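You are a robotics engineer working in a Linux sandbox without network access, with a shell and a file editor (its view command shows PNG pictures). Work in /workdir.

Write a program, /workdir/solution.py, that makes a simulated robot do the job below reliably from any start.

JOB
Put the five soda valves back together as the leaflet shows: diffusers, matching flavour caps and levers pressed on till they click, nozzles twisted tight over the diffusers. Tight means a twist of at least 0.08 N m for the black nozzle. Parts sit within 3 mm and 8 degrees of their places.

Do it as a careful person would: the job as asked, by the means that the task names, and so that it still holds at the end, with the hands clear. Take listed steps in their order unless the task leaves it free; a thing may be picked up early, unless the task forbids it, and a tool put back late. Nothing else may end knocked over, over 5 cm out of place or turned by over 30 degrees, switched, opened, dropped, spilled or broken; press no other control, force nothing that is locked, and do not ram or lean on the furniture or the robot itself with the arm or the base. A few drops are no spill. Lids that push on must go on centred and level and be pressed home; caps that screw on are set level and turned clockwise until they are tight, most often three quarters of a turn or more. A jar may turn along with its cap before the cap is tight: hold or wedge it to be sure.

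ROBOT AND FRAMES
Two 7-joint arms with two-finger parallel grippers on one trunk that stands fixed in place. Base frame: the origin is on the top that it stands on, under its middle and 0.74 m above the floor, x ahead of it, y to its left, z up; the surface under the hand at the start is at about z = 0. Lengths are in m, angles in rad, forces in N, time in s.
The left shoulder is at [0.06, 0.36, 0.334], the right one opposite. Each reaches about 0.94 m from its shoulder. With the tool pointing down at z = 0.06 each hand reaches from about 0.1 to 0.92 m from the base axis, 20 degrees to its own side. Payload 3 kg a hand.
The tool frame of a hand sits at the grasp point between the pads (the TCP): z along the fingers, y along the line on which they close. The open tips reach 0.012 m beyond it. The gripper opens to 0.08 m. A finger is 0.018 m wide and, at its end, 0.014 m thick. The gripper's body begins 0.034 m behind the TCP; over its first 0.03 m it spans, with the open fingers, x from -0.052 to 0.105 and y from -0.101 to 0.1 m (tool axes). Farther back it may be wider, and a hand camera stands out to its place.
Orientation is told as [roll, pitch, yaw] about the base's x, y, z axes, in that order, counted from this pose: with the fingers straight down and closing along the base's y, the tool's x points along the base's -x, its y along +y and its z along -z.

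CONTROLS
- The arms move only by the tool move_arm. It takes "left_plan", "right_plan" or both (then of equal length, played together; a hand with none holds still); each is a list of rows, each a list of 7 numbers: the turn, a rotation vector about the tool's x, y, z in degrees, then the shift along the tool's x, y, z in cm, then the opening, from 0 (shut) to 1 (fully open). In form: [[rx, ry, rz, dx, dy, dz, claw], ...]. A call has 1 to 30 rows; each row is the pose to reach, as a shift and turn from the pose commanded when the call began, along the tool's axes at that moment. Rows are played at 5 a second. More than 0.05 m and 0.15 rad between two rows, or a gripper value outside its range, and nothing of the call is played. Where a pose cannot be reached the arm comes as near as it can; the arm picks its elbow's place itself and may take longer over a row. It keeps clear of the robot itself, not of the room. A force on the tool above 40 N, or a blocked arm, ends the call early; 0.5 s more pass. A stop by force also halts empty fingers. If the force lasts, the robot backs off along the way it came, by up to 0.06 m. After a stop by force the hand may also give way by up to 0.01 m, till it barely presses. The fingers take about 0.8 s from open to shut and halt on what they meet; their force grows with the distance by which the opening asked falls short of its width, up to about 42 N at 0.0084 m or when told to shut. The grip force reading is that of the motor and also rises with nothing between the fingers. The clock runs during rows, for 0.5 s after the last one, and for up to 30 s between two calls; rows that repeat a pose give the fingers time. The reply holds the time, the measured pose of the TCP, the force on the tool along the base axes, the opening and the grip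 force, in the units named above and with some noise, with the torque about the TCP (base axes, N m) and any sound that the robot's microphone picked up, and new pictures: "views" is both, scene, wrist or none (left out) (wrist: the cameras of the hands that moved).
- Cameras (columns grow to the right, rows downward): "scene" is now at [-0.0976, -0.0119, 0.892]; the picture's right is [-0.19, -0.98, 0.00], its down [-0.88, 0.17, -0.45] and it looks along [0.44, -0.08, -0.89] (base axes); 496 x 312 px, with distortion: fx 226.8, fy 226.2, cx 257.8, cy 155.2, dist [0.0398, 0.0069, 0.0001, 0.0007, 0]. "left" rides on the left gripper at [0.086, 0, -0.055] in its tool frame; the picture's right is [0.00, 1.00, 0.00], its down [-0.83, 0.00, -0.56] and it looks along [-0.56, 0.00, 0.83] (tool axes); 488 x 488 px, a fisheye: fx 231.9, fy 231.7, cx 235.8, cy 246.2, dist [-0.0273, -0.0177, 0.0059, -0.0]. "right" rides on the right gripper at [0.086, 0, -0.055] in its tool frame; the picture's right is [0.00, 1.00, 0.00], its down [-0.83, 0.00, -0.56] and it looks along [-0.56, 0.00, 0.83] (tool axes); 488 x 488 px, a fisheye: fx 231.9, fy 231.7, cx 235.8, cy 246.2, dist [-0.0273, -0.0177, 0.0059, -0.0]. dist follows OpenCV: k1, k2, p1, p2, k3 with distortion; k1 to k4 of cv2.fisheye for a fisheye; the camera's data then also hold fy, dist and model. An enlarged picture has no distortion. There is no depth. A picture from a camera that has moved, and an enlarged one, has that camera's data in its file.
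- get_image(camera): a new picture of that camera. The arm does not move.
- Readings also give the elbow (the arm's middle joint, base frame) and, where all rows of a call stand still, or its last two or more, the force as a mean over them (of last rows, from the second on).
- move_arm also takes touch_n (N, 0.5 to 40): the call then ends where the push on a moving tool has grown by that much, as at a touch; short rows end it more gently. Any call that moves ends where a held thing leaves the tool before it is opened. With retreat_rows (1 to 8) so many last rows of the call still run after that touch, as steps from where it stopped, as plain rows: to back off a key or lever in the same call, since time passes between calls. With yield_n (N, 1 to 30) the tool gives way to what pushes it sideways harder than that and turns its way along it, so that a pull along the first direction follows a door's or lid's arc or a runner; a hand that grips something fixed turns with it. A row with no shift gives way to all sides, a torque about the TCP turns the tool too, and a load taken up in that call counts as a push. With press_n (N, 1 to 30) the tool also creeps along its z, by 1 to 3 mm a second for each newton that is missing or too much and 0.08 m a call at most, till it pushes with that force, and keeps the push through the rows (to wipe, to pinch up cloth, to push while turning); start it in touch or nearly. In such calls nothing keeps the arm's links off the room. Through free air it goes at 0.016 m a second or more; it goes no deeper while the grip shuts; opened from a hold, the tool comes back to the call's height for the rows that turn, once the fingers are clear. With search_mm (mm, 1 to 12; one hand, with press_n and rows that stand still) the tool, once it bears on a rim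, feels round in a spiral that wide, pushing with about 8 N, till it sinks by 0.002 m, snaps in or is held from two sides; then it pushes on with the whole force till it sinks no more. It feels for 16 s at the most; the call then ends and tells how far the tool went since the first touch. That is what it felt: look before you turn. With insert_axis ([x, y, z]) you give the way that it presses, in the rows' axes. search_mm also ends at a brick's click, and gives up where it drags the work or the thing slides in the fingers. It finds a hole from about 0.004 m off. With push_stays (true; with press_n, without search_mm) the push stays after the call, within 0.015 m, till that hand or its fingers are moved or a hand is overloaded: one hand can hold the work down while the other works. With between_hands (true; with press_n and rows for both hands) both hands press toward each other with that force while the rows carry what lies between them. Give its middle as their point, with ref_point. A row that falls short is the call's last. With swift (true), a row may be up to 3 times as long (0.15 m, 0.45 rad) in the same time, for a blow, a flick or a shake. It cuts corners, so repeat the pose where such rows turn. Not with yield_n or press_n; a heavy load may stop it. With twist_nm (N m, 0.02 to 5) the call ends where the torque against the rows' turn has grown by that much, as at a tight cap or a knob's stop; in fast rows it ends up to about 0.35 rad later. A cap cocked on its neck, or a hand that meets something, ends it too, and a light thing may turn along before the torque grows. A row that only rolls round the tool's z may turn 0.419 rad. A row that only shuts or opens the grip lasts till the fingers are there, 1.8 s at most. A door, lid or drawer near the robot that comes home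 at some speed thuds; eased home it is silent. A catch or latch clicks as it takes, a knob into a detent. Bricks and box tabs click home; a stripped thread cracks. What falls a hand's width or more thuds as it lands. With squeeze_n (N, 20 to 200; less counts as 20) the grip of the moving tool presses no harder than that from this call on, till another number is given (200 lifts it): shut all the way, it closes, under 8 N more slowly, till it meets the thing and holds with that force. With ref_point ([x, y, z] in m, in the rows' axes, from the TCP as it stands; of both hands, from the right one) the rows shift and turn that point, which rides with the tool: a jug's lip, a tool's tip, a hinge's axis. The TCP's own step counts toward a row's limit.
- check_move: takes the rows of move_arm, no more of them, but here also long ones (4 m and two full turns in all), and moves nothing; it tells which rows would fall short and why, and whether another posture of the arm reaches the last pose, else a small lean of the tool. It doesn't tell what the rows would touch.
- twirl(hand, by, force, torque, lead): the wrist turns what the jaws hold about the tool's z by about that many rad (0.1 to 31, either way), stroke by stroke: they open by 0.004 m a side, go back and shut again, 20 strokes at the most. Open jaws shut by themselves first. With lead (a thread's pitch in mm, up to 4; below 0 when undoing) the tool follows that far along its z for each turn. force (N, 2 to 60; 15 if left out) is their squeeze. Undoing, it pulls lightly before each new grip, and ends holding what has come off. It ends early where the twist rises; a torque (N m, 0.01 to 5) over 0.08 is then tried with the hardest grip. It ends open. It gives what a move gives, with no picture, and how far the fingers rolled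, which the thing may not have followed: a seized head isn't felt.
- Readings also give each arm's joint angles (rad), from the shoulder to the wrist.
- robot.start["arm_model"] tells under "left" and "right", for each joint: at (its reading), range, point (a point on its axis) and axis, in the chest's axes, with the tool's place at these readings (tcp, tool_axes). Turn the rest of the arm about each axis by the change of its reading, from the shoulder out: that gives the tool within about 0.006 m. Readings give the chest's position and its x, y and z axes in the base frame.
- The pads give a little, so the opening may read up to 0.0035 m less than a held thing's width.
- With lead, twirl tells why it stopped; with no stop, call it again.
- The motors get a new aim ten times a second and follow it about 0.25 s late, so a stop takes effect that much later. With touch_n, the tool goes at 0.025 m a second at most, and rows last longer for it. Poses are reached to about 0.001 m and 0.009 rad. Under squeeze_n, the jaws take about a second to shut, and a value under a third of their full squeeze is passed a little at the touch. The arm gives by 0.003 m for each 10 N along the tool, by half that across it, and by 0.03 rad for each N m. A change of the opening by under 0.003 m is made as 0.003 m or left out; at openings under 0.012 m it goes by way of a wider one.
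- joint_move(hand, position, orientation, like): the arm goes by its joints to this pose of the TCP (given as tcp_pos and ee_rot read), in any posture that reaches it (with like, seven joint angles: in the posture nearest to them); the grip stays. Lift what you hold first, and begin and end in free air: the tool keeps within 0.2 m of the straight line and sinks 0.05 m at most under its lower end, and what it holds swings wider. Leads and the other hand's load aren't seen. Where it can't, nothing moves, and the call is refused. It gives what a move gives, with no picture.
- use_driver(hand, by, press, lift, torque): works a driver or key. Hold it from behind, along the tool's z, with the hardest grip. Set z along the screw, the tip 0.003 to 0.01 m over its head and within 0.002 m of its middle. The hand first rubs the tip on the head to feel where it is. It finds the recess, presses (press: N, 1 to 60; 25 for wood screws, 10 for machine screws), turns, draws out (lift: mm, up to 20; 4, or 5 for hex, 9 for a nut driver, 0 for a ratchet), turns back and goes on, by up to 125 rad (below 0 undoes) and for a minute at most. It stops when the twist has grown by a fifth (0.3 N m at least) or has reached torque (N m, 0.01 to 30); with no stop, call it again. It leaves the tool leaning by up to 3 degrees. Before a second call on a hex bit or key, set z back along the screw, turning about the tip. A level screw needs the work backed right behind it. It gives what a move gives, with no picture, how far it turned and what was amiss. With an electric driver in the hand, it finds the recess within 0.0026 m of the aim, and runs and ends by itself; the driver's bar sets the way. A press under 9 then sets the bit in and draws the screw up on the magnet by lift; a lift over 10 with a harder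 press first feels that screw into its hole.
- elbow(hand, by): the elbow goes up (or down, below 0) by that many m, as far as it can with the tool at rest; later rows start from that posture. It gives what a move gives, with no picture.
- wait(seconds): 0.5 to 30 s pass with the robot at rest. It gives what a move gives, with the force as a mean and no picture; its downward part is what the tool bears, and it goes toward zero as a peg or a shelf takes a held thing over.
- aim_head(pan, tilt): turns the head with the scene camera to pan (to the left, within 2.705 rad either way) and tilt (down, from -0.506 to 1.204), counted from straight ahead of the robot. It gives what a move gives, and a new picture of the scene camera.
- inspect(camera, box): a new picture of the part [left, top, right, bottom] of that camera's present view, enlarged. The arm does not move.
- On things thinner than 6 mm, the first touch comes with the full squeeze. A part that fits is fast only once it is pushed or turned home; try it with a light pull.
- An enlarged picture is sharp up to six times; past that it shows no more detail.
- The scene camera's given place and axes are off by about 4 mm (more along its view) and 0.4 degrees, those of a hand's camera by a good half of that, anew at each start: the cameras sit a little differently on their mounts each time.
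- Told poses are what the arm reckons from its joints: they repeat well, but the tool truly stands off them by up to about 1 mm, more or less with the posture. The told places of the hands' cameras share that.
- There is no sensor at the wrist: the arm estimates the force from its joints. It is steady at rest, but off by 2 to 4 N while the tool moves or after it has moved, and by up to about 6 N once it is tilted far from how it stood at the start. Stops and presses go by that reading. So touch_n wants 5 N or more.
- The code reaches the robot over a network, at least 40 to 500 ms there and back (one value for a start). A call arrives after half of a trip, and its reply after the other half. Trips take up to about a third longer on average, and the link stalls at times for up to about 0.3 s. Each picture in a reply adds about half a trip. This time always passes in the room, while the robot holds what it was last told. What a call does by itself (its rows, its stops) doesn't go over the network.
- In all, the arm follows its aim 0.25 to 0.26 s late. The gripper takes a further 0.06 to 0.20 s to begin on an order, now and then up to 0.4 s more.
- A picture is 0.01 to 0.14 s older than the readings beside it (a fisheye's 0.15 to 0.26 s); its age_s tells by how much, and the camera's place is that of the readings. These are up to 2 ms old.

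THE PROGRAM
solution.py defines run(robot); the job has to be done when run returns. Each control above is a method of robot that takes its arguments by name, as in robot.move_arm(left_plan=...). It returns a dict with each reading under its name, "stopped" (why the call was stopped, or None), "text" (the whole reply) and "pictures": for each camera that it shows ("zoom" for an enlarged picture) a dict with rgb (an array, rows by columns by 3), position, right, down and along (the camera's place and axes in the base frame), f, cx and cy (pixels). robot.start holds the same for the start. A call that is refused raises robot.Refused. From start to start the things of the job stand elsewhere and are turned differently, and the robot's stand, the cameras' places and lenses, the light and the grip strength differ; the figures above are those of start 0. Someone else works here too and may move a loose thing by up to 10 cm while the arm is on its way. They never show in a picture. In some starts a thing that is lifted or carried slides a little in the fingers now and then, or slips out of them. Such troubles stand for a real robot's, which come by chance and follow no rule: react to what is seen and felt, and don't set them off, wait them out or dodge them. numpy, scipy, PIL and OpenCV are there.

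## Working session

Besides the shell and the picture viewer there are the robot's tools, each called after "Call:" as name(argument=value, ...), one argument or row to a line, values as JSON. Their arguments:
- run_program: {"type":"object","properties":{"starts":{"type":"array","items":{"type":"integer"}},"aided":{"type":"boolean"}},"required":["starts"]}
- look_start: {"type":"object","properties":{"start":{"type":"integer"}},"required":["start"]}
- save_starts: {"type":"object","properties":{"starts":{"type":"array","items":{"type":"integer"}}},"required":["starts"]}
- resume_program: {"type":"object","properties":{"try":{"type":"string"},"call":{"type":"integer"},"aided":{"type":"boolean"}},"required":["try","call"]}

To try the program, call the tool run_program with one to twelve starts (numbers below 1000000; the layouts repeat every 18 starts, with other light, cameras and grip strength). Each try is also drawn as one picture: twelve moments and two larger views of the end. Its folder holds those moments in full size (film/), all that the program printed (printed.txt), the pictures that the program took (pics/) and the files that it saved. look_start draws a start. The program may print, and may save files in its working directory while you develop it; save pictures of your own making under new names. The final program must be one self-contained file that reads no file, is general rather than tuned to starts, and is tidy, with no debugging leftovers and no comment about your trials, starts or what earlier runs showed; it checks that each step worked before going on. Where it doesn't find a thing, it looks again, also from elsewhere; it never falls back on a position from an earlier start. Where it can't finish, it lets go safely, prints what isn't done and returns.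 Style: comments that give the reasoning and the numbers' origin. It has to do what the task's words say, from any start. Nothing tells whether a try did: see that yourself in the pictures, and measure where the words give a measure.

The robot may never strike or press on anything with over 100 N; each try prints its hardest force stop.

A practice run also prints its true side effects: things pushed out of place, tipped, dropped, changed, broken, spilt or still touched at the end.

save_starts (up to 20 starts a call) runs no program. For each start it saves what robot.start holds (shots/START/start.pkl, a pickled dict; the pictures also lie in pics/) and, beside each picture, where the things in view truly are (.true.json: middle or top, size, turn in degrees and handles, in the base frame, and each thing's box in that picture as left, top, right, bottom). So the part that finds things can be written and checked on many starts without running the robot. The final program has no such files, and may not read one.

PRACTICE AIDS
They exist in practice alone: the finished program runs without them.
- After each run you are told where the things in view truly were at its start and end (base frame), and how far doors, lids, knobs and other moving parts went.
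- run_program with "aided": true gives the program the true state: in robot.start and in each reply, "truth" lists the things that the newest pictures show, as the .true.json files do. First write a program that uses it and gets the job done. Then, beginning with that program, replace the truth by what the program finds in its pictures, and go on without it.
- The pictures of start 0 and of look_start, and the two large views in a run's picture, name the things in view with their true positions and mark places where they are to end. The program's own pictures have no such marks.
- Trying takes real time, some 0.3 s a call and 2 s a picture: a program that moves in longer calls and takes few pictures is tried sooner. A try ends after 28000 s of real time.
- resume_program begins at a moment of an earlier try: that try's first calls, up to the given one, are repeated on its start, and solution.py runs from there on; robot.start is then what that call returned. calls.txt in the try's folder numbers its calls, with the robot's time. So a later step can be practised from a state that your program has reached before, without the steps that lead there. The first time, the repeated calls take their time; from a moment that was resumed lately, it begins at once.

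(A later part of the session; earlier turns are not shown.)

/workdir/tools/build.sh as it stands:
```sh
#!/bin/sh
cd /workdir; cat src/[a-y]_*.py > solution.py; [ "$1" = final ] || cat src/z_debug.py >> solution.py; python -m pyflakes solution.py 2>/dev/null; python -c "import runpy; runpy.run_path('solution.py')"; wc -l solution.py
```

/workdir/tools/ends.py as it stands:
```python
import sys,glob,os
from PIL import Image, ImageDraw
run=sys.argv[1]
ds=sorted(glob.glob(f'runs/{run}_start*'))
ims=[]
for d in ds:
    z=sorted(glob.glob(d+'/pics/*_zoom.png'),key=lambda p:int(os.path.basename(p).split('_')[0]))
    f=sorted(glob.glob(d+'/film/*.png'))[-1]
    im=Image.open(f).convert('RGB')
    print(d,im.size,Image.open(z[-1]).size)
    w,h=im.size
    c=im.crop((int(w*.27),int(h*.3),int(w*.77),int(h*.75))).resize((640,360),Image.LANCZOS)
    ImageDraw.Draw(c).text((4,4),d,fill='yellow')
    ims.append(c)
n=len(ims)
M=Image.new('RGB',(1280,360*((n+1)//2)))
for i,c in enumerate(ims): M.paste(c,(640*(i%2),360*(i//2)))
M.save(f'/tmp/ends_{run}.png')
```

Call:
run_program(
  starts=[76,201,204,205,207,210,211,217],
  aided=true,
)

```text
start 76: the program ran to its end; ended at 1538 s after 890 calls; force stops 0; side effects: none; picture: runs/040_start76/film.png
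truly, at the start (base frame, m): white diffuser middle [0.64, 0.085, 0.011], turned -173.0 degrees; white diffuser middle [0.235, -0.093, 0.011], turned -102.0 degrees; white diffuser middle [0.193, 0.033, 0.011], turned -23.0 degrees; white diffuser middle [0.159, -0.061, 0.011], turned 81.0 degrees; white diffuser middle [0.483, -0.04, 0.011], turned 13.0 degrees; black nozzle middle [0.19, 0.125, 0.022], turned 0.0 degrees; black nozzle middle [0.11, -0.089, 0.022], turned 179.0 degrees; black nozzle middle [0.473, -0.12, 0.022], turned -60.0 degrees; black nozzle middle [0.462, 0.06, 0.022], turned -104.0 degrees; black nozzle middle [0.287, 0.117, 0.022], turned 132.0 degrees; brown flavour cap middle [0.586, -0.554, 0.009], turned -99.0 degrees; orange flavour cap middle [0.655, -0.473, 0.009], turned -107.0 degrees; blue flavour cap middle [0.263, -0.136, 0.009], turned 124.0 degrees; green flavour cap middle [0.272, -0.458, 0.009], turned -179.0 degrees; red flavour cap middle [0.215, -0.406, 0.009], turned -75.0 degrees; cup lever middle [0.425, -0.405, 0.05], turned -90.0 degrees
truly, at the end (base frame, m): white diffuser middle [0.365, -0.266, 0.067], turned -62.0 degrees; white diffuser middle [0.365, -0.198, 0.067], turned 14.0 degrees; black nozzle middle [0.365, 0.006, 0.072], turned -150.0 degrees; black nozzle middle [0.365, -0.198, 0.072], turned -75.0 degrees; black nozzle middle [0.365, -0.13, 0.072], turned 165.0 degrees; black nozzle middle [0.365, -0.062, 0.072], turned -147.0 degrees; black nozzle middle [0.365, -0.266, 0.072], turned -46.0 degrees; brown flavour cap middle [0.313, 0.006, 0.059], turned -124.0 degrees; orange flavour cap middle [0.313, -0.062, 0.059], turned 171.0 degrees; blue flavour cap middle [0.313, -0.13, 0.059],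 turned 122.0 degrees; green flavour cap middle [0.313, -0.198, 0.059], turned 50.0 degrees; red flavour cap middle [0.313, -0.266, 0.059], turned 46.0 degrees; cup lever middle [0.417, -0.266, 0.094], turned -90.0 degrees; cup lever middle [0.417, 0.006, 0.094], turned -90.0 degrees; cup lever middle [0.417, -0.062, 0.094], turned -90.0 degrees; cup lever middle [0.417, -0.198, 0.094], turned -90.0 degrees
Looking again: the left arm does not get there
Looking again: the black nozzle slipped out of the fingers
Looking again: the black nozzle slipped out of the fingers
calls 890 clock 1538.3 real 1726

start 201: the program ran to its end; ended at 1199 s after 735 calls; force stops 0; side effects: none; picture: runs/040_start201/film.png
truly, at the start (base frame, m): white diffuser middle [0.09, 0.22, 0.011], turned -11.0 degrees; white diffuser middle [0.442, 0.333, 0.011], turned 175.0 degrees; white diffuser middle [0.241, 0.093, 0.011], turned 118.0 degrees; white diffuser middle [0.206, 0.153, 0.011], turned 30.0 degrees; white diffuser middle [0.235, 0.246, 0.011], turned 46.0 degrees; black nozzle middle [0.314, 0.224, 0.022], turned -159.0 degrees; black nozzle middle [0.401, 0.194, 0.022], turned 144.0 degrees; black nozzle middle [0.448, 0.282, 0.022], turned -2.0 degrees; black nozzle middle [0.472, -0.024, 0.022], turned -30.0 degrees; black nozzle middle [0.221, 0.386, 0.022], turned -161.0 degrees; brown flavour cap middle [0.653, -0.269, 0.009], turned -95.0 degrees; orange flavour cap middle [0.328, -0.313, 0.009], turned -18.0 degrees; blue flavour cap middle [0.521, -0.263, 0.009], turned 27.0 degrees; green flavour cap middle [0.383, -0.402, 0.009], turned -33.0 degrees; red flavour cap middle [0.313, -0.242, 0.009], turned 56.0 degrees; cup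 lever middle [0.425, -0.305, 0.05], turned -90.0 degrees
truly, at the end (base frame, m): white diffuser middle [0.365, -0.166, 0.067], turned 140.0 degrees; black nozzle middle [0.365, 0.106, 0.072], turned 93.0 degrees; black nozzle middle [0.365, -0.03, 0.072], turned 99.0 degrees; black nozzle middle [0.365, -0.166, 0.072], turned -171.0 degrees; black nozzle middle [0.365, -0.098, 0.072], turned -150.0 degrees; black nozzle middle [0.365, 0.038, 0.072], turned 39.0 degrees; brown flavour cap middle [0.313, 0.106, 0.059], turned 179.0 degrees; orange flavour cap middle [0.313, 0.038, 0.059], turned 21.0 degrees; blue flavour cap middle [0.313, -0.03, 0.059], turned -171.0 degrees; green flavour cap middle [0.313, -0.098, 0.059], turned -63.0 degrees; red flavour cap middle [0.313, -0.166, 0.059], turned 162.0 degrees; cup lever middle [0.417, 0.106, 0.094], turned -90.0 degrees; cup lever middle [0.417, -0.098, 0.094], turned -90.0 degrees; cup lever middle [0.417, -0.166, 0.094], turned -90.0 degrees; cup lever middle [0.417, 0.038, 0.094], turned -90.0 degrees; cup lever middle [0.417, -0.03, 0.094], turned -90.0 degrees
calls 735 clock 1199.2 real 1338

start 204: the program ran to its end; ended at 1125 s after 751 calls; force stops 0; side effects: none; picture: runs/040_start204/film.png
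truly, at the start (base frame, m): white diffuser middle [0.477, 0.124, 0.011], turned 61.0 degrees; white diffuser middle [0.534, 0.226, 0.011], turned -135.0 degrees; white diffuser middle [0.46, 0.326, 0.011], turned -70.0 degrees; white diffuser middle [0.282, 0.238, 0.011], turned -173.0 degrees; white diffuser middle [0.37, 0.297, 0.011], turned 67.0 degrees; black nozzle middle [0.279, 0.299, 0.022], turned 21.0 degrees; black nozzle middle [0.55, 0.285, 0.022], turned 112.0 degrees; black nozzle middle [0.467, 0.027, 0.022], turned 58.0 degrees; black nozzle middle [0.239, 0.173, 0.022], turned 107.0 degrees; black nozzle middle [0.26, 0.039, 0.022], turned -19.0 degrees; brown flavour cap middle [0.367, -0.324, 0.009], turned -102.0 degrees; orange flavour cap middle [0.237, -0.284, 0.009], turned -153.0 degrees; blue flavour cap middle [0.457, -0.511, 0.009], turned -55.0 degrees; green flavour cap middle [0.213, -0.093, 0.009], turned 134.0 degrees; cup lever middle [0.425, -0.305, 0.05], turned -90.0 degrees; cup lever middle [0.425, -0.365, 0.05], turned -90.0 degrees
truly, at the end (base frame, m): white diffuser middle [0.365, 0.038, 0.067], turned -55.0 degrees; white diffuser middle [0.365, 0.106, 0.067], turned -69.0 degrees; white diffuser middle [0.365, -0.03, 0.067], turned -81.0 degrees; black nozzle middle [0.365, -0.166, 0.072], turned 151.0 degrees; black nozzle middle [0.365, 0.106, 0.072], turned -77.0 degrees; black nozzle middle [0.365, -0.098, 0.072], turned -59.0 degrees; black nozzle middle [0.365, -0.03, 0.072], turned -85.0 degrees; black nozzle middle [0.365, 0.038, 0.072], turned 103.0 degrees; brown flavour cap middle [0.313, 0.106, 0.059], turned -157.0 degrees; orange flavour cap middle [0.313, 0.038, 0.059], turned -17.0 degrees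; blue flavour cap middle [0.313, -0.03, 0.059], turned -125.0 degrees; green flavour cap middle [0.313, -0.098, 0.059], turned 134.0 degrees; red flavour cap middle [0.313, -0.166, 0.059], turned -75.0 degrees; cup lever middle [0.417, 0.106, 0.094], turned -90.0 degrees; cup lever middle [0.417, -0.166, 0.094], turned -90.0 degrees; cup lever middle [0.417, 0.038, 0.094], turned -90.0 degrees
calls 751 clock 1125.0 real 1305

start 205: the program ran to its end; ended at 1662 s after 817 calls; force stops 0; side effects: none; picture: runs/040_start205/film.png
truly, at the start (base frame, m): white diffuser middle [0.251, -0.016, 0.011], turned 3.0 degrees; white diffuser middle [0.455, 0.334, 0.011], turned 75.0 degrees; white diffuser middle [0.27, 0.115, 0.011], turned 149.0 degrees; white diffuser middle [0.183, 0.333, 0.011], turned 33.0 degrees; white diffuser middle [0.506, 0.113, 0.011], turned 7.0 degrees; black nozzle middle [0.378, 0.431, 0.022], turned -35.0 degrees; black nozzle middle [0.267, 0.379, 0.022], turned 120.0 degrees; black nozzle middle [0.162, 0.155, 0.022], turned -26.0 degrees; black nozzle middle [0.518, 0.36, 0.022], turned -65.0 degrees; black nozzle middle [0.259, 0.254, 0.022], turned -47.0 degrees; brown flavour cap middle [0.206, -0.277, 0.009], turned 138.0 degrees; orange flavour cap middle [0.266, -0.192, 0.009], turned 125.0 degrees; blue flavour cap middle [0.477, -0.163, 0.009], turned 55.0 degrees; green flavour cap middle [0.546, -0.34, 0.009], turned -22.0 degrees; red flavour cap middle [0.281, -0.293, 0.009], turned 6.0 degrees; cup lever middle [0.425, -0.305, 0.05], turned -90.0 degrees
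truly, at the end (base frame, m): white diffuser middle [0.365, 0.106, 0.067], turned 75.0 degrees; white diffuser middle [0.365, 0.038, 0.067], turned 150.0 degrees; white diffuser middle [0.365, -0.098, 0.067], turned 140.0 degrees; black nozzle middle [0.365, -0.03, 0.072], turned 96.0 degrees; black nozzle middle [0.365, 0.106, 0.072], turned 14.0 degrees; black nozzle middle [0.365, 0.038, 0.072], turned -132.0 degrees; black nozzle middle [0.365, -0.166, 0.072], turned 85.0 degrees; black nozzle middle [0.365, -0.098, 0.072], turned 64.0 degrees; brown flavour cap middle [0.313, 0.106, 0.059], turned -18.0 degrees; orange flavour cap middle [0.313, 0.038, 0.059], turned 125.0 degrees; blue flavour cap middle [0.313, -0.03, 0.059], turned -103.0 degrees; green flavour cap middle [0.313, -0.098, 0.059], turned -42.0 degrees; red flavour cap middle [0.313, -0.166, 0.059], turned -19.0 degrees; cup lever middle [0.417, -0.03, 0.094], turned -90.0 degrees; cup lever middle [0.417, 0.038, 0.094], turned -90.0 degrees; cup lever middle [0.417, 0.106, 0.094], turned -90.0 degrees
Looking again: the right arm does not get there
calls 809 clock 1662.0 real 1659

start 207: the program ran to its end; ended at 1191 s after 706 calls; force stops 0; side effects: none; picture: runs/040_start207/film.png
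truly, at the start (base frame, m): white diffuser middle [0.586, 0.243, 0.011], turned -104.0 degrees; white diffuser middle [0.223, 0.371, 0.011], turned -127.0 degrees; white diffuser middle [0.28, 0.372, 0.011], turned 150.0 degrees; white diffuser middle [0.301, 0.447, 0.011], turned 65.0 degrees; white diffuser middle [0.283, 0.511, 0.011], turned 135.0 degrees; black nozzle middle [0.379, 0.346, 0.022], turned -111.0 degrees; black nozzle middle [0.104, 0.122, 0.022], turned -154.0 degrees; black nozzle middle [0.476, 0.016, 0.022], turned -101.0 degrees; black nozzle middle [0.265, 0.12, 0.022], turned 47.0 degrees; black nozzle middle [0.357, 0.278, 0.022], turned -92.0 degrees; brown flavour cap middle [0.406, -0.252, 0.009], turned 47.0 degrees; orange flavour cap middle [0.194, -0.102, 0.009], turned -168.0 degrees; blue flavour cap middle [0.52, -0.274, 0.009], turned -65.0 degrees; green flavour cap middle [0.457, -0.213, 0.009], turned 19.0 degrees; red flavour cap middle [0.293, -0.313, 0.009], turned 100.0 degrees; cup lever middle [0.425, -0.305, 0.05], turned -90.0 degrees
truly, at the end (base frame, m): white diffuser middle [0.365, -0.03, 0.067], turned -98.0 degrees; white diffuser middle [0.365, -0.166, 0.067], turned 154.0 degrees; white diffuser middle [0.365, -0.098, 0.067], turned 75.0 degrees; white diffuser middle [0.365, 0.038, 0.067], turned -164.0 degrees; black nozzle middle [0.365, -0.166, 0.072], turned 0.0 degrees; black nozzle middle [0.365, 0.038, 0.072], turned 37.0 degrees; black nozzle middle [0.365, -0.098, 0.072], turned 140.0 degrees; black nozzle middle [0.365, -0.03, 0.072], turned -178.0 degrees; black nozzle middle [0.365, 0.106, 0.072], turned 118.0 degrees; brown flavour cap middle [0.313, 0.106, 0.059], turned 133.0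 degrees; orange flavour cap middle [0.313, 0.038, 0.059], turned -167.0 degrees; blue flavour cap middle [0.313, -0.03, 0.059], turned -104.0 degrees; green flavour cap middle [0.313, -0.098, 0.059], turned 89.0 degrees; red flavour cap middle [0.313, -0.166, 0.059], turned 86.0 degrees; cup lever middle [0.417, -0.166, 0.094], turned -90.0 degrees; cup lever middle [0.417, 0.106, 0.094], turned -90.0 degrees
calls 706 clock 1190.5 real 1316

start 210: the program ran to its end; ended at 1367 s after 755 calls; force stops 0; side effects: none; picture: runs/040_start210/film.png
truly, at the start (base frame, m): white diffuser middle [0.544, 0.048, 0.011], turned 13.0 degrees; white diffuser middle [0.411, 0.08, 0.011], turned 124.0 degrees; white diffuser middle [0.223, 0.004, 0.011], turned -87.0 degrees; white diffuser middle [0.56, 0.297, 0.011], turned 69.0 degrees; white diffuser middle [0.244, 0.245, 0.011], turned 159.0 degrees; black nozzle middle [0.342, 0.208, 0.022], turned -92.0 degrees; black nozzle middle [0.198, -0.056, 0.022], turned -92.0 degrees; black nozzle middle [0.269, -0.057, 0.022], turned 25.0 degrees; black nozzle middle [0.457, 0.217, 0.022], turned -1.0 degrees; black nozzle middle [0.651, 0.14, 0.022], turned 8.0 degrees; brown flavour cap middle [0.3, -0.455, 0.009], turned -92.0 degrees; orange flavour cap middle [0.2, -0.195, 0.009], turned -133.0 degrees; blue flavour cap middle [0.274, -0.312, 0.009], turned -175.0 degrees; green flavour cap middle [0.144, -0.436, 0.009], turned 107.0 degrees; red flavour cap middle [0.496, -0.573, 0.009], turned 130.0 degrees; cup lever middle [0.425, -0.405, 0.05], turned -90.0 degrees
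truly, at the end (base frame, m): black nozzle middle [0.365, 0.006, 0.072], turned 119.0 degrees; black nozzle middle [0.365, -0.062, 0.072], turned 149.0 degrees; black nozzle middle [0.365, -0.198, 0.072], turned 161.0 degrees; black nozzle middle [0.365, -0.13, 0.072], turned -137.0 degrees; black nozzle middle [0.365, -0.266, 0.072], turned -141.0 degrees; brown flavour cap middle [0.313, 0.006, 0.059], turned 72.0 degrees; orange flavour cap middle [0.313, -0.062, 0.059], turned 35.0 degrees; blue flavour cap middle [0.313, -0.13, 0.059], turned -65.0 degrees; green flavour cap middle [0.313, -0.198, 0.059], turned 121.0 degrees; red flavour cap middle [0.313, -0.266, 0.059], turned -127.0 degrees; cup lever middle [0.417, -0.13, 0.094], turned -90.0 degrees; cup lever middle [0.417, -0.062, 0.094], turned -90.0 degrees; cup lever middle [0.417, 0.006, 0.094], turned -90.0 degrees; cup lever middle [0.417, -0.198, 0.094], turned -90.0 degrees; cup lever middle [0.417, -0.266, 0.094], turned -90.0 degrees
calls 755 clock 1366.7 real 1390

start 211: the program ran to its end; ended at 1620 s after 910 calls; force stops 0; side effects: none; picture: runs/040_start211/film.png
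truly, at the start (base frame, m): white diffuser middle [0.322, 0.353, 0.011], turned 62.0 degrees; white diffuser middle [0.535, 0.291, 0.011], turned 20.0 degrees; white diffuser middle [0.29, 0.413, 0.011], turned 58.0 degrees; white diffuser middle [0.444, 0.52, 0.011], turned 137.0 degrees; white diffuser middle [0.256, 0.32, 0.011], turned 139.0 degrees; black nozzle middle [0.46, 0.215, 0.022], turned 0.0 degrees; black nozzle middle [0.591, 0.494, 0.022], turned -114.0 degrees; black nozzle middle [0.204, 0.489, 0.022], turned -122.0 degrees; black nozzle middle [0.466, 0.097, 0.022], turned 146.0 degrees; black nozzle middle [0.376, 0.431, 0.022], turned 153.0 degrees; brown flavour cap middle [0.629, -0.224, 0.009], turned 16.0 degrees; orange flavour cap middle [0.158, -0.276, 0.009], turned 29.0 degrees; blue flavour cap middle [0.352, -0.274, 0.009], turned 138.0 degrees; green flavour cap middle [0.231, -0.406, 0.009], turned 82.0 degrees; red flavour cap middle [0.145, -0.022, 0.009], turned -144.0 degrees; cup lever middle [0.425, -0.205, 0.05], turned -90.0 degrees
truly, at the end (base frame, m): white diffuser middle [0.365, 0.138, 0.067], turned 48.0 degrees; black nozzle middle [0.365, 0.002, 0.072], turned 107.0 degrees; black nozzle middle [0.365, -0.066, 0.072], turned 37.0 degrees; black nozzle middle [0.365, 0.138, 0.072], turned 48.0 degrees; black nozzle middle [0.365, 0.07, 0.072], turned -84.0 degrees; black nozzle middle [0.365, 0.206, 0.072], turned 5.0 degrees; brown flavour cap middle [0.313, 0.206, 0.059], turned -76.0 degrees; orange flavour cap middle [0.313, 0.138, 0.059], turned -75.0 degrees; blue flavour cap middle [0.313, 0.07, 0.059], turned 138.0 degrees; green flavour cap middle [0.313, 0.002, 0.059], turned -88.0 degrees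; red flavour cap middle [0.313, -0.066, 0.059], turned -159.0 degrees; cup lever middle [0.417, 0.002, 0.094], turned -90.0 degrees; cup lever middle [0.417, 0.206, 0.094], turned -90.0 degrees; cup lever middle [0.417, -0.066, 0.094], turned -90.0 degrees; cup lever middle [0.417, 0.138, 0.094], turned -90.0 degrees; cup lever middle [0.417, 0.07, 0.094], turned -90.0 degrees
Looking again: the black nozzle is not where it was
Looking again: the right arm does not get there
Looking again: the left arm does not get there
calls 910 clock 1620.0 real 1592

start 217: the program ran to its end; ended at 1116 s after 731 calls; force stops 0; side effects: none; picture: runs/040_start217/film.png
truly, at the start (base frame, m): white diffuser middle [0.568, 0.264, 0.011], turned 174.0 degrees; white diffuser middle [0.188, 0.229, 0.011], turned -90.0 degrees; white diffuser middle [0.5, -0.109, 0.011], turned 43.0 degrees; white diffuser middle [0.558, 0.136, 0.011], turned 57.0 degrees; white diffuser middle [0.278, -0.017, 0.011], turned 146.0 degrees; black nozzle middle [0.507, 0.206, 0.022], turned 32.0 degrees; black nozzle middle [0.274, 0.314, 0.022], turned -63.0 degrees; black nozzle middle [0.392, 0.092, 0.022], turned 75.0 degrees; black nozzle middle [0.609, 0.331, 0.022], turned -108.0 degrees; black nozzle middle [0.137, -0.05, 0.022], turned 38.0 degrees; brown flavour cap middle [0.495, -0.171, 0.009], turned 146.0 degrees; orange flavour cap middle [0.327, -0.453, 0.009], turned -121.0 degrees; blue flavour cap middle [0.271, -0.452, 0.009], turned 57.0 degrees; green flavour cap middle [0.14, -0.149, 0.009], turned -121.0 degrees; red flavour cap middle [0.249, -0.174, 0.009], turned -78.0 degrees; cup lever middle [0.425, -0.405, 0.05], turned -90.0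 degrees
truly, at the end (base frame, m): black nozzle middle [0.365, -0.266, 0.072], turned -178.0 degrees; black nozzle middle [0.365, -0.13, 0.072], turned 141.0 degrees; black nozzle middle [0.365, -0.062, 0.072], turned -86.0 degrees; black nozzle middle [0.365, 0.006, 0.072], turned 42.0 degrees; black nozzle middle [0.365, -0.198, 0.072], turned 13.0 degrees; brown flavour cap middle [0.313, 0.006, 0.059], turned 132.0 degrees; orange flavour cap middle [0.313, -0.062, 0.059], turned 49.0 degrees; blue flavour cap middle [0.313, -0.13, 0.059], turned -138.0 degrees; green flavour cap middle [0.313, -0.198, 0.059], turned -141.0 degrees; red flavour cap middle [0.313, -0.266, 0.059], turned -63.0 degrees; cup lever middle [0.417, -0.198, 0.094], turned -90.0 degrees; cup lever middle [0.417, -0.13, 0.094], turned -90.0 degrees; cup lever middle [0.417, 0.006, 0.094], turned -90.0 degrees; cup lever middle [0.417, -0.062, 0.094], turned -91.0 degrees; cup lever middle [0.417, -0.266, 0.094], turned -91.0 degrees
Looking again: the white diffuser is not where it was
calls 731 clock 1115.8 real 1297
```

```bash
cd /workdir; tools/build.sh final; python3 -m py_compile solution.py && echo ok; cp -r src /tmp/src_041
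echo "plain 10 N pushes: $(grep -h "'press_n': 10}" runs/040_*/trace.txt | wc -l); searches: $(grep -h search_mm runs/040_*/trace.txt | wc -l)"
for d in runs/040_*; do grep -h -B2 "search_mm" $d/trace.txt | grep -v '^--' | sed -E "s/^\[([0-9]+) ([0-9]+)s\] +\. move_/\2/; s/, / /g; s/ j3.*el [0-9.]+//; s/'//g; s/\] \[[^]]*\] \[/] [/" | cut -c1-120; done | head -30
echo; grep -h "twirl" runs/040_*/trace.txt | sed -E "s/.*el [0-9.]+ //; s/[0-9]+(\.[0-9]+)?/N/g" | cut -c1-170 | sort | uniq -c; grep -h "twirl" runs/040_start217/trace.txt | head -1 | sed -E "s/.*el [0-9.]+ //"
awk 'length>120' solution.py | wc -l; grep -niE "truth|debug|open\(|pickle|start [0-9]|trial run|earlier run" solution.py | head
```

```text
2075 solution.py
ok
plain 10 N pushes: 38; searches: 6
1036 r {press_n: 6} [0.4173 0.1068 0.1366] [-2.8 -2.5 4.8] 0.0074  
1038 r {press_n: 10} [0.4177 0.1069 0.1366] [-3.0 -3.8 9.7] 0.0074  
1042 r {press_n: 10 search_mm: 4} [0.417 0.1061 0.1233] [-1.1 -1.2 1.7] 0.0074 [the right tool went since the first touc
134 l {press_n: 6} [0.3655 0.1051 0.0805] [-0.8 2.6 6.3] 0.0166  
136 l {press_n: 10} [0.3655 0.1052 0.0805] [-1.8 3.2 8.9] 0.0166  
139 l {press_n: 10 search_mm: 4} [0.3651 0.106 0.0722] [-0.7 1.8 3.3] 0.0166 [the left tool went since the first touch: 
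350 l {press_n: 6} [0.3657 0.0379 0.0827] [-3.5 0.8 5.1] 0.0169  
352 l {press_n: 10} [0.3657 0.0379 0.0826] [-4.4 1.6 8.2] 0.0169  
355 l {press_n: 10 search_mm: 4} [0.3654 0.0382 0.0746] [-1.6 0.5 0.8] 0.0169 [the left tool went since the first touch:
270 l {press_n: 6} [0.3655 -0.2663 0.0801] [-1.5 4.8 7.4] 0.0172  
272 l {press_n: 10} [0.3658 -0.2664 0.0797] [-1.4 3.2 10.3] 0.0172  
275 l {press_n: 10 search_mm: 4} [0.3652 -0.266 0.0723] [1.4 -0.6 2.2] 0.0172 [the left tool went since the first touch:
153 l {press_n: 6} [0.3645 0.2054 0.0824] [-0.8 -2.5 2.5] 0.0171  
156 l {press_n: 10} [0.3647 0.2055 0.08] [-1.0 0.3 11.5] 0.0171  
159 l {press_n: 10 search_mm: 4} [0.3649 0.2061 0.0716] [0.8 -0.4 4.4] 0.0171 [the left tool went since the first touch:
269 l {press_n: 6} [0.366 -0.1309 0.081] [0.4 0.8 4.9] 0.0169  
271 l {press_n: 10} [0.366 -0.1309 0.0809] [-0.6 2.7 9.6] 0.0169  
274 l {press_n: 10 search_mm: 4} [0.3652 -0.1299 0.0728] [1.0 -1.0 2.0] 0.0169 [the left tool went since the first touch

     40 ['fingers rolled: N', 'strokes: N', 'stopped: the twist at the wrist rose to the torque asked for'] the twist at the wrist rose to the torque asked for
['fingers rolled: 3.281', 'strokes: 3', 'stopped: the twist at the wrist rose to the torque asked for'] the twist at the wrist rose to the torque asked for
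0
```

Call:
run_program(
  starts=[300,301,302,303,304,305,306,307,308,309],
)

```text
start 300: the program ran to its end; ended at 1158 s after 744 calls; force stops 0; side effects: none; picture: runs/041_start300/film.png
truly, at the start (base frame, m): white diffuser middle [0.544, 0.048, 0.011], turned 13.0 degrees; white diffuser middle [0.411, 0.08, 0.011], turned 124.0 degrees; white diffuser middle [0.223, 0.004, 0.011], turned -87.0 degrees; white diffuser middle [0.56, 0.297, 0.011], turned 69.0 degrees; black nozzle middle [0.342, 0.208, 0.022], turned -92.0 degrees; black nozzle middle [0.198, -0.056, 0.022], turned -92.0 degrees; black nozzle middle [0.269, -0.057, 0.022], turned 25.0 degrees; black nozzle middle [0.457, 0.217, 0.022], turned -1.0 degrees; black nozzle middle [0.651, 0.14, 0.022], turned 8.0 degrees; brown flavour cap middle [0.3, -0.455, 0.009], turned -92.0 degrees; orange flavour cap middle [0.2, -0.195, 0.009], turned -133.0 degrees; blue flavour cap middle [0.274, -0.312, 0.009], turned -175.0 degrees; red flavour cap middle [0.496, -0.573, 0.009], turned 130.0 degrees; cup lever middle [0.425, -0.405, 0.05], turned -90.0 degrees; cup lever middle [0.425, -0.465, 0.05], turned -90.0 degrees; cup lever middle [0.425, -0.525, 0.05], turned -90.0 degrees
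truly, at the end (base frame, m): black nozzle middle [0.365, 0.006, 0.072], turned 120.0 degrees; black nozzle middle [0.365, -0.062, 0.072], turned 149.0 degrees; black nozzle middle [0.365, -0.198, 0.072], turned 145.0 degrees; black nozzle middle [0.365, -0.266, 0.072], turned -151.0 degrees; black nozzle middle [0.365, -0.13, 0.072], turned -156.0 degrees; brown flavour cap middle [0.313, 0.006, 0.059], turned 73.0 degrees; orange flavour cap middle [0.313, -0.062, 0.059], turned 47.0 degrees; blue flavour cap middle [0.313, -0.13, 0.059], turned -65.0 degrees; green flavour cap middle [0.313, -0.198, 0.059], turned 100.0 degrees; red flavour cap middle [0.313, -0.266, 0.059], turned -125.0 degrees; cup lever middle [0.417, -0.198, 0.094], turned -90.0 degrees; cup lever middle [0.417, -0.266, 0.094], turned -90.0 degrees; cup lever middle [0.417, 0.006, 0.094], turned -90.0 degrees; cup lever middle [0.417, -0.13, 0.094], turned -90.0 degrees; cup lever middle [0.417, -0.062, 0.094], turned -90.0 degrees

start 301: the program ran to its end; ended at 1373 s after 858 calls; force stops 0; side effects: none; picture: runs/041_start301/film.png
truly, at the start (base frame, m): white diffuser middle [0.322, 0.353, 0.011], turned 62.0 degrees; white diffuser middle [0.535, 0.291, 0.011], turned 20.0 degrees; white diffuser middle [0.29, 0.413, 0.011], turned 58.0 degrees; white diffuser middle [0.444, 0.52, 0.011], turned 137.0 degrees; white diffuser middle [0.256, 0.32, 0.011], turned 139.0 degrees; black nozzle middle [0.46, 0.215, 0.022], turned 0.0 degrees; black nozzle middle [0.591, 0.494, 0.022], turned -114.0 degrees; black nozzle middle [0.204, 0.489, 0.022], turned -122.0 degrees; black nozzle middle [0.466, 0.097, 0.022], turned 146.0 degrees; black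 nozzle middle [0.376, 0.431, 0.022], turned 153.0 degrees; brown flavour cap middle [0.629, -0.224, 0.009], turned 16.0 degrees; orange flavour cap middle [0.158, -0.276, 0.009], turned 29.0 degrees; blue flavour cap middle [0.352, -0.274, 0.009], turned 138.0 degrees; green flavour cap middle [0.231, -0.406, 0.009], turned 82.0 degrees; red flavour cap middle [0.145, -0.022, 0.009], turned -144.0 degrees; cup lever middle [0.425, -0.205, 0.05], turned -90.0 degrees
truly, at the end (base frame, m): white diffuser middle [0.365, 0.138, 0.067], turned 85.0 degrees; white diffuser middle [0.365, 0.206, 0.067], turned 125.0 degrees; black nozzle middle [0.365, 0.138, 0.072], turned -44.0 degrees; black nozzle middle [0.365, -0.066, 0.072], turned 36.0 degrees; black nozzle middle [0.365, 0.002, 0.072], turned 59.0 degrees; black nozzle middle [0.365, 0.07, 0.072], turned -63.0 degrees; black nozzle middle [0.365, 0.206, 0.072], turned -56.0 degrees; brown flavour cap middle [0.313, 0.206, 0.059], turned -74.0 degrees; orange flavour cap middle [0.313, 0.138, 0.059], turned -99.0 degrees; blue flavour cap middle [0.313, 0.07, 0.059], turned 138.0 degrees; green flavour cap middle [0.313, 0.002, 0.059], turned -79.0 degrees; red flavour cap middle [0.313, -0.066, 0.059], turned -158.0 degrees; cup lever middle [0.417, 0.07, 0.094], turned -90.0 degrees; cup lever middle [0.417, 0.002, 0.094], turned -90.0 degrees; cup lever middle [0.417, -0.066, 0.094], turned -90.0 degrees; cup lever middle [0.417, 0.138, 0.094], turned -90.0 degrees
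Looking again: the fingers missed the white diffuser
Looking again: the right arm does not get there
Looking again: the left arm does not get there

start 302: the program ran to its end; ended at 1460 s after 808 calls; force stops 0; side effects: none; picture: runs/041_start302/film.png
truly, at the start (base frame, m): white diffuser middle [0.14, 0.042, 0.011], turned -130.0 degrees; white diffuser middle [0.222, 0.254, 0.011], turned 137.0 degrees; white diffuser middle [0.444, 0.184, 0.011], turned 93.0 degrees; white diffuser middle [0.482, -0.001, 0.011], turned -30.0 degrees; black nozzle middle [0.247, 0.144, 0.022], turned -15.0 degrees; black nozzle middle [0.17, -0.024, 0.022], turned 42.0 degrees; black nozzle middle [0.364, 0.08, 0.022], turned -22.0 degrees; black nozzle middle [0.448, 0.091, 0.022], turned 90.0 degrees; black nozzle middle [0.241, -0.011, 0.022], turned 0.0 degrees; brown flavour cap middle [0.411, -0.44, 0.009], turned 109.0 degrees; orange flavour cap middle [0.206, -0.329, 0.009], turned 26.0 degrees; blue flavour cap middle [0.551, -0.562, 0.009], turned 43.0 degrees; green flavour cap middle [0.249, -0.67, 0.009], turned -32.0 degrees; red flavour cap middle [0.449, -0.278, 0.009], turned 95.0 degrees; cup lever middle [0.375, -0.505, 0.05], turned -90.0 degrees; cup lever middle [0.375, -0.565, 0.05], turned -90.0 degrees
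truly, at the end (base frame, m): white diffuser middle [0.315, -0.366, 0.067], turned 43.0 degrees; black nozzle middle [0.315, -0.094, 0.072], turned 136.0 degrees; black nozzle middle [0.315, -0.298, 0.072], turned -26.0 degrees; black nozzle middle [0.315, -0.23, 0.072], turned 131.0 degrees; black nozzle middle [0.315, -0.366, 0.072], turned -39.0 degrees; black nozzle middle [0.315, -0.162, 0.072], turned -159.0 degrees; brown flavour cap middle [0.263, -0.094, 0.059], turned -176.0 degrees; orange flavour cap middle [0.263, -0.162, 0.059], turned -160.0 degrees; blue flavour cap middle [0.263, -0.23, 0.059], turned 25.0 degrees; green flavour cap middle [0.263, -0.298, 0.059], turned -32.0 degrees; red flavour cap middle [0.263, -0.366, 0.059], turned 100.0 degrees; cup lever middle [0.367, -0.366, 0.094], turned -90.0 degrees; cup lever middle [0.367, -0.162, 0.094], turned -90.0 degrees; cup lever middle [0.367, -0.094, 0.094], turned -90.0 degrees; cup lever middle [0.367, -0.298, 0.094], turned -90.0 degrees; cup lever middle [0.367, -0.23, 0.094], turned -90.0 degrees

start 303: the program ran to its end; ended at 1537 s after 894 calls; force stops 0; side effects: none; picture: runs/041_start303/film.png
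truly, at the start (base frame, m): white diffuser middle [0.322, 0.294, 0.011], turned -69.0 degrees; white diffuser middle [0.52, 0.079, 0.011], turned -146.0 degrees; white diffuser middle [0.184, 0.38, 0.011], turned 42.0 degrees; white diffuser middle [0.411, 0.435, 0.011], turned -112.0 degrees; white diffuser middle [0.179, 0.045, 0.011], turned 152.0 degrees; black nozzle middle [0.136, 0.158, 0.022], turned 25.0 degrees; black nozzle middle [0.575, 0.292, 0.022], turned 20.0 degrees; black nozzle middle [0.233, 0.227, 0.022], turned -8.0 degrees; black nozzle middle [0.488, 0.189, 0.022], turned 125.0 degrees; black nozzle middle [0.486, 0.291, 0.022], turned 16.0 degrees; brown flavour cap middle [0.49, -0.202, 0.009], turned -12.0 degrees; orange flavour cap middle [0.494, 0.015, 0.009], turned -152.0 degrees; blue flavour cap middle [0.562, -0.414, 0.009], turned 117.0 degrees; green flavour cap middle [0.499, -0.463, 0.009], turned -129.0 degrees; red flavour cap middle [0.3, -0.3, 0.009], turned -126.0 degrees; cup lever middle [0.425, -0.305, 0.05], turned -90.0 degrees
truly, at the end (base frame, m): white diffuser middle [0.365, -0.03, 0.067], turned -68.0 degrees; black nozzle middle [0.365, 0.038, 0.072], turned 46.0 degrees; black nozzle middle [0.365, 0.106, 0.072], turned -160.0 degrees; black nozzle middle [0.365, -0.098, 0.072], turned 113.0 degrees; black nozzle middle [0.365, -0.03, 0.072], turned -70.0 degrees; black nozzle middle [0.365, -0.166, 0.072], turned -154.0 degrees; brown flavour cap middle [0.313, 0.106, 0.059], turned -37.0 degrees; orange flavour cap middle [0.313, 0.038, 0.059], turned 18.0 degrees; blue flavour cap middle [0.313, -0.03, 0.059], turned -12.0 degrees; green flavour cap middle [0.313, -0.098, 0.059], turned 91.0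 degrees; red flavour cap middle [0.313, -0.166, 0.059], turned -141.0 degrees; cup lever middle [0.417, -0.098, 0.094], turned -90.0 degrees; cup lever middle [0.417, 0.106, 0.094], turned -90.0 degrees; cup lever middle [0.417, -0.03, 0.094], turned -90.0 degrees; cup lever middle [0.417, 0.038, 0.094], turned -90.0 degrees; cup lever middle [0.417, -0.166, 0.094], turned -90.0 degrees
Looking again: the white diffuser slipped out of the fingers
Looking again: the black nozzle is not where it was

start 304: the program ran to its end; ended at 1755 s after 943 calls; force stops 0; side effects: none; picture: runs/041_start304/film.png
truly, at the start (base frame, m): white diffuser middle [0.312, 0.472, 0.011], turned 157.0 degrees; white diffuser middle [0.256, 0.068, 0.011], turned 123.0 degrees; white diffuser middle [0.363, 0.42, 0.011], turned 25.0 degrees; white diffuser middle [0.512, 0.044, 0.011], turned -158.0 degrees; black nozzle middle [0.428, 0.275, 0.022], turned -57.0 degrees; black nozzle middle [0.293, 0.295, 0.022], turned 93.0 degrees; black nozzle middle [0.47, 0.183, 0.022], turned -39.0 degrees; black nozzle middle [0.269, 0.414, 0.022], turned 179.0 degrees; black nozzle middle [0.173, 0.222, 0.022], turned -66.0 degrees; brown flavour cap middle [0.479, -0.149, 0.009], turned -41.0 degrees; orange flavour cap middle [0.542, -0.291, 0.009], turned 117.0 degrees; blue flavour cap middle [0.559, -0.352, 0.009], turned 167.0 degrees; green flavour cap middle [0.161, -0.132, 0.009], turned -98.0 degrees; red flavour cap middle [0.462, -0.031, 0.009], turned 147.0 degrees; cup lever middle [0.425, -0.305, 0.05], turned -90.0 degrees; cup lever middle [0.425, -0.365, 0.05], turned -90.0 degrees
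truly, at the end (base frame, m): white diffuser middle [0.365, -0.098, 0.067], turned 124.0 degrees; white diffuser middle [0.365, -0.166, 0.067], turned -140.0 degrees; black nozzle middle [0.365, -0.166, 0.072], turned 173.0 degrees; black nozzle middle [0.365, 0.106, 0.072], turned -27.0 degrees; black nozzle middle [0.365, -0.03, 0.072], turned 104.0 degrees; black nozzle middle [0.365, 0.038, 0.072], turned 174.0 degrees; black nozzle middle [0.365, -0.098, 0.072], turned -139.0 degrees; brown flavour cap middle [0.313, 0.106, 0.059], turned 124.0 degrees; orange flavour cap middle [0.313, 0.038, 0.059], turned -64.0 degrees; blue flavour cap middle [0.313, -0.03, 0.059], turned -31.0 degrees; green flavour cap middle [0.313, -0.098, 0.059], turned -102.0 degrees; red flavour cap middle [0.313, -0.166, 0.059], turned -33.0 degrees; cup lever middle [0.417, -0.166, 0.094], turned -90.0 degrees; cup lever middle [0.417, -0.098, 0.094], turned -90.0 degrees; cup lever middle [0.417, 0.106, 0.094], turned -89.0 degrees; cup lever middle [0.417, 0.038, 0.094], turned -89.0 degrees
Looking again: the right arm does not get there
Looking again: the black nozzle has slid to the very tips of the fingers

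start 305: the program ran to its end; ended at 1280 s after 754 calls; force stops 0; side effects: none; picture: runs/041_start305/film.png
truly, at the start (base frame, m): white diffuser middle [0.531, 0.44, 0.011], turned -53.0 degrees; white diffuser middle [0.473, 0.197, 0.011], turned 98.0 degrees; white diffuser middle [0.349, 0.412, 0.011], turned 148.0 degrees; white diffuser middle [0.472, 0.327, 0.011], turned -103.0 degrees; black nozzle middle [0.271, 0.425, 0.022], turned -60.0 degrees; black nozzle middle [0.44, 0.139, 0.022], turned -100.0 degrees; black nozzle middle [0.266, 0.311, 0.022], turned 176.0 degrees; black nozzle middle [0.389, 0.348, 0.022], turned -170.0 degrees; black nozzle middle [0.374, 0.288, 0.022], turned 57.0 degrees; brown flavour cap middle [0.087, -0.058, 0.009], turned 143.0 degrees; orange flavour cap middle [0.379, -0.482, 0.009], turned 146.0 degrees; blue flavour cap middle [0.194, -0.06, 0.009], turned -164.0 degrees; green flavour cap middle [0.282, -0.416, 0.009], turned 177.0 degrees; red flavour cap middle [0.05, -0.213, 0.009], turned 3.0 degrees; cup lever middle [0.375, -0.255, 0.05], turned -90.0 degrees; cup lever middle [0.375, -0.315, 0.05], turned -90.0 degrees
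truly, at the end (base frame, m): white diffuser middle [0.315, 0.088, 0.067], turned 167.0 degrees; white diffuser middle [0.315, 0.02, 0.067], turned -40.0 degrees; white diffuser middle [0.315, 0.156, 0.067], turned -80.0 degrees; black nozzle middle [0.315, 0.088, 0.072], turned 114.0 degrees; black nozzle middle [0.315, 0.02, 0.072], turned 101.0 degrees; black nozzle middle [0.315, -0.048, 0.072], turned -103.0 degrees; black nozzle middle [0.315, -0.116, 0.072], turned -19.0 degrees; black nozzle middle [0.315, 0.156, 0.072], turned -134.0 degrees; brown flavour cap middle [0.263, 0.156, 0.059], turned -43.0 degrees; orange flavour cap middle [0.263, 0.088, 0.059], turned 97.0 degrees; blue flavour cap middle [0.263, 0.02, 0.059], turned -175.0 degrees; green flavour cap middle [0.263, -0.048, 0.059], turned -55.0 degrees; red flavour cap middle [0.263, -0.116, 0.059], turned 132.0 degrees; cup lever middle [0.367, 0.156, 0.094], turned -90.0 degrees; cup lever middle [0.367, 0.088, 0.094], turned -90.0 degrees; cup lever middle [0.367, 0.02, 0.094], turned -90.0 degrees

start 306: the program ran to its end; ended at 1375 s after 778 calls; force stops 0; side effects: none; picture: runs/041_start306/film.png
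truly, at the start (base frame, m): white diffuser middle [0.347, 0.097, 0.011], turned -175.0 degrees; white diffuser middle [0.278, -0.041, 0.011], turned -128.0 degrees; white diffuser middle [0.594, 0.296, 0.011], turned 70.0 degrees; white diffuser middle [0.493, -0.026, 0.011], turned 111.0 degrees; white diffuser middle [0.472, 0.039, 0.011], turned -174.0 degrees; black nozzle middle [0.39, 0.275, 0.022], turned -32.0 degrees; black nozzle middle [0.264, 0.014, 0.022], turned -69.0 degrees; black nozzle middle [0.32, 0.166, 0.022], turned -40.0 degrees; black nozzle middle [0.17, 0.027, 0.022], turned 72.0 degrees; black nozzle middle [0.484, -0.176, 0.022], turned 136.0 degrees; brown flavour cap middle [0.272, -0.472, 0.009], turned -142.0 degrees; orange flavour cap middle [0.512, -0.323, 0.009], turned 150.0 degrees; blue flavour cap middle [0.342, -0.353, 0.009], turned -178.0 degrees; green flavour cap middle [0.247, -0.219, 0.009], turned 23.0 degrees; red flavour cap middle [0.365, -0.476, 0.009], turned 130.0 degrees; cup lever middle [0.425, -0.405, 0.05], turned -90.0 degrees
truly, at the end (base frame, m): white diffuser middle [0.365, -0.062, 0.067], turned 111.0 degrees; black nozzle middle [0.365, 0.006, 0.072], turned 108.0 degrees; black nozzle middle [0.365, -0.266, 0.072], turned 83.0 degrees; black nozzle middle [0.365, -0.13, 0.072], turned 112.0 degrees; black nozzle middle [0.365, -0.198, 0.072], turned -137.0 degrees; black nozzle middle [0.365, -0.062, 0.072], turned -95.0 degrees; brown flavour cap middle [0.313, 0.006, 0.059], turned 33.0 degrees; orange flavour cap middle [0.313, -0.062, 0.059], turned 129.0 degrees; blue flavour cap middle [0.313, -0.13, 0.059], turned 80.0 degrees; green flavour cap middle [0.313, -0.198, 0.059],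 turned 13.0 degrees; red flavour cap middle [0.313, -0.266, 0.059], turned -75.0 degrees; cup lever middle [0.417, -0.198, 0.094], turned -91.0 degrees; cup lever middle [0.417, -0.062, 0.094], turned -90.0 degrees; cup lever middle [0.417, 0.006, 0.094], turned -90.0 degrees; cup lever middle [0.417, -0.13, 0.094], turned -90.0 degrees; cup lever middle [0.417, -0.266, 0.094], turned -90.0 degrees

start 307: the program ran to its end; ended at 1225 s after 732 calls; force stops 0; side effects: none; picture: runs/041_start307/film.png
truly, at the start (base frame, m): white diffuser middle [0.568, 0.264, 0.011], turned 174.0 degrees; white diffuser middle [0.188, 0.229, 0.011], turned -90.0 degrees; white diffuser middle [0.5, -0.109, 0.011], turned 43.0 degrees; white diffuser middle [0.558, 0.136, 0.011], turned 57.0 degrees; white diffuser middle [0.278, -0.017, 0.011], turned 146.0 degrees; black nozzle middle [0.507, 0.206, 0.022], turned 32.0 degrees; black nozzle middle [0.274, 0.314, 0.022], turned -63.0 degrees; black nozzle middle [0.392, 0.092, 0.022], turned 75.0 degrees; black nozzle middle [0.609, 0.331, 0.022], turned -108.0 degrees; black nozzle middle [0.137, -0.05, 0.022], turned 38.0 degrees; brown flavour cap middle [0.495, -0.171, 0.009], turned 146.0 degrees; orange flavour cap middle [0.327, -0.453, 0.009], turned -121.0 degrees; blue flavour cap middle [0.271, -0.452, 0.009], turned 57.0 degrees; green flavour cap middle [0.14, -0.149, 0.009], turned -121.0 degrees; red flavour cap middle [0.249, -0.174, 0.009], turned -78.0 degrees; cup lever middle [0.425, -0.405, 0.05], turned -90.0 degrees
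truly, at the end (base frame, m): white diffuser middle [0.365, -0.198, 0.067], turned -33.0 degrees; black nozzle middle [0.365, -0.266, 0.072], turned -175.0 degrees; black nozzle middle [0.365, -0.062, 0.072], turned 156.0 degrees; black nozzle middle [0.365, -0.198, 0.072], turned -75.0 degrees; black nozzle middle [0.365, 0.006, 0.072], turned 102.0 degrees; black nozzle middle [0.365, -0.13, 0.072], turned -118.0 degrees; brown flavour cap middle [0.313, 0.006, 0.059], turned 141.0 degrees; orange flavour cap middle [0.313, -0.062, 0.059], turned 49.0 degrees; blue flavour cap middle [0.313, -0.13, 0.059], turned -139.0 degrees; green flavour cap middle [0.313, -0.198, 0.059], turned -143.0 degrees; red flavour cap middle [0.313, -0.266, 0.059], turned -63.0 degrees; cup lever middle [0.417, -0.13, 0.094], turned -90.0 degrees; cup lever middle [0.417, -0.062, 0.094], turned -90.0 degrees; cup lever middle [0.417, 0.006, 0.094], turned -90.0 degrees; cup lever middle [0.417, -0.198, 0.094], turned -90.0 degrees; cup lever middle [0.417, -0.266, 0.094], turned -90.0 degrees

start 308: the program ran to its end; ended at 1349 s after 781 calls; force stops 0; side effects: none; picture: runs/041_start308/film.png
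truly, at the start (base frame, m): white diffuser middle [0.507, 0.411, 0.011], turned 57.0 degrees; white diffuser middle [0.21, 0.555, 0.011], turned -111.0 degrees; white diffuser middle [0.186, 0.122, 0.011], turned 153.0 degrees; white diffuser middle [0.222, 0.484, 0.011], turned -46.0 degrees; white diffuser middle [0.562, 0.479, 0.011], turned -135.0 degrees; black nozzle middle [0.525, 0.563, 0.022], turned 44.0 degrees; black nozzle middle [0.445, 0.321, 0.022], turned 105.0 degrees; black nozzle middle [0.166, 0.217, 0.022], turned -142.0 degrees; black nozzle middle [0.382, 0.402, 0.022], turned -19.0 degrees; black nozzle middle [0.416, 0.254, 0.022], turned 29.0 degrees; brown flavour cap middle [0.435, -0.044, 0.009], turned 72.0 degrees; orange flavour cap middle [0.413, -0.349, 0.009], turned -40.0 degrees; blue flavour cap middle [0.125, -0.219, 0.009], turned -131.0 degrees; green flavour cap middle [0.287, -0.234, 0.009], turned -19.0 degrees; red flavour cap middle [0.444, 0.056, 0.009], turned 17.0 degrees; cup lever middle [0.375, -0.155, 0.05], turned -90.0 degrees
truly, at the end (base frame, m): white diffuser middle [0.315, 0.12, 0.067], turned -69.0 degrees; white diffuser middle [0.315, 0.188, 0.067], turned -130.0 degrees; white diffuser middle [0.315, 0.052, 0.067], turned -46.0 degrees; black nozzle middle [0.315, -0.016, 0.072], turned 135.0 degrees; black nozzle middle [0.315, 0.12, 0.072], turned -30.0 degrees; black nozzle middle [0.315, 0.188, 0.072], turned 47.0 degrees; black nozzle middle [0.315, 0.052, 0.072], turned -169.0 degrees; black nozzle middle [0.315, 0.256, 0.072], turned 179.0 degrees; brown flavour cap middle [0.263, 0.256, 0.059], turned 47.0 degrees; orange flavour cap middle [0.263, 0.188, 0.059], turned -120.0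 degrees; blue flavour cap middle [0.263, 0.12, 0.059], turned 30.0 degrees; green flavour cap middle [0.263, 0.052, 0.059], turned -29.0 degrees; red flavour cap middle [0.263, -0.016, 0.059], turned -148.0 degrees; cup lever middle [0.367, 0.12, 0.094], turned -90.0 degrees; cup lever middle [0.367, 0.256, 0.094], turned -91.0 degrees; cup lever middle [0.367, 0.052, 0.094], turned -90.0 degrees
Looking again: the white diffuser is not where it was

start 309: the program ran to its end; ended at 1185 s after 776 calls; force stops 0; side effects: none; picture: runs/041_start309/film.png
truly, at the start (base frame, m): white diffuser middle [0.09, 0.22, 0.011], turned -10.0 degrees; white diffuser middle [0.441, 0.334, 0.011], turned 175.0 degrees; white diffuser middle [0.241, 0.093, 0.011], turned 118.0 degrees; black nozzle middle [0.314, 0.224, 0.022], turned -159.0 degrees; black nozzle middle [0.4, 0.194, 0.022], turned 144.0 degrees; black nozzle middle [0.448, 0.282, 0.022], turned -2.0 degrees; black nozzle middle [0.472, -0.024, 0.022], turned -30.0 degrees; black nozzle middle [0.221, 0.386, 0.022], turned -161.0 degrees; brown flavour cap middle [0.653, -0.268, 0.009], turned -95.0 degrees; orange flavour cap middle [0.328, -0.313, 0.009], turned -18.0 degrees; blue flavour cap middle [0.521, -0.263, 0.009], turned 27.0 degrees; green flavour cap middle [0.384, -0.402, 0.009], turned -33.0 degrees; red flavour cap middle [0.313, -0.242, 0.009], turned 56.0 degrees; cup lever middle [0.425, -0.305, 0.05], turned -90.0 degrees; cup lever middle [0.425, -0.365, 0.05], turned -90.0 degrees; cup lever middle [0.425, -0.425, 0.05], turned -90.0 degrees
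truly, at the end (base frame, m): white diffuser middle [0.365, -0.03, 0.067], turned -105.0 degrees; white diffuser middle [0.365, 0.106, 0.067], turned 31.0 degrees; white diffuser middle [0.365, 0.038, 0.067], turned 26.0 degrees; black nozzle middle [0.365, -0.166, 0.072], turned 33.0 degrees; black nozzle middle [0.365, -0.03, 0.072], turned 24.0 degrees; black nozzle middle [0.365, 0.106, 0.072], turned 129.0 degrees; black nozzle middle [0.365, 0.038, 0.072], turned -149.0 degrees; black nozzle middle [0.365, -0.098, 0.072], turned 39.0 degrees; brown flavour cap middle [0.313, 0.106, 0.059], turned 179.0 degrees; orange flavour cap middle [0.313, 0.038, 0.059], turned 22.0 degrees; blue flavour cap middle [0.313, -0.03, 0.059], turned -168.0 degrees; green flavour cap middle [0.313, -0.098, 0.059], turned -60.0 degrees; red flavour cap middle [0.313, -0.166, 0.059], turned 161.0 degrees; cup lever middle [0.417, 0.038, 0.094], turned -90.0 degrees; cup lever middle [0.417, 0.106, 0.094], turned -90.0 degrees; cup lever middle [0.417, -0.03, 0.094], turned -90.0 degrees
```

```bash
cd /workdir; md5sum solution.py runs/041_start300/solution.py; python3 tools/ends.py 041 >/dev/null
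```

```text
3f40b3512137c25ad4a1aeb8740432fd  solution.py
3f40b3512137c25ad4a1aeb8740432fd  runs/041_start300/solution.py
```

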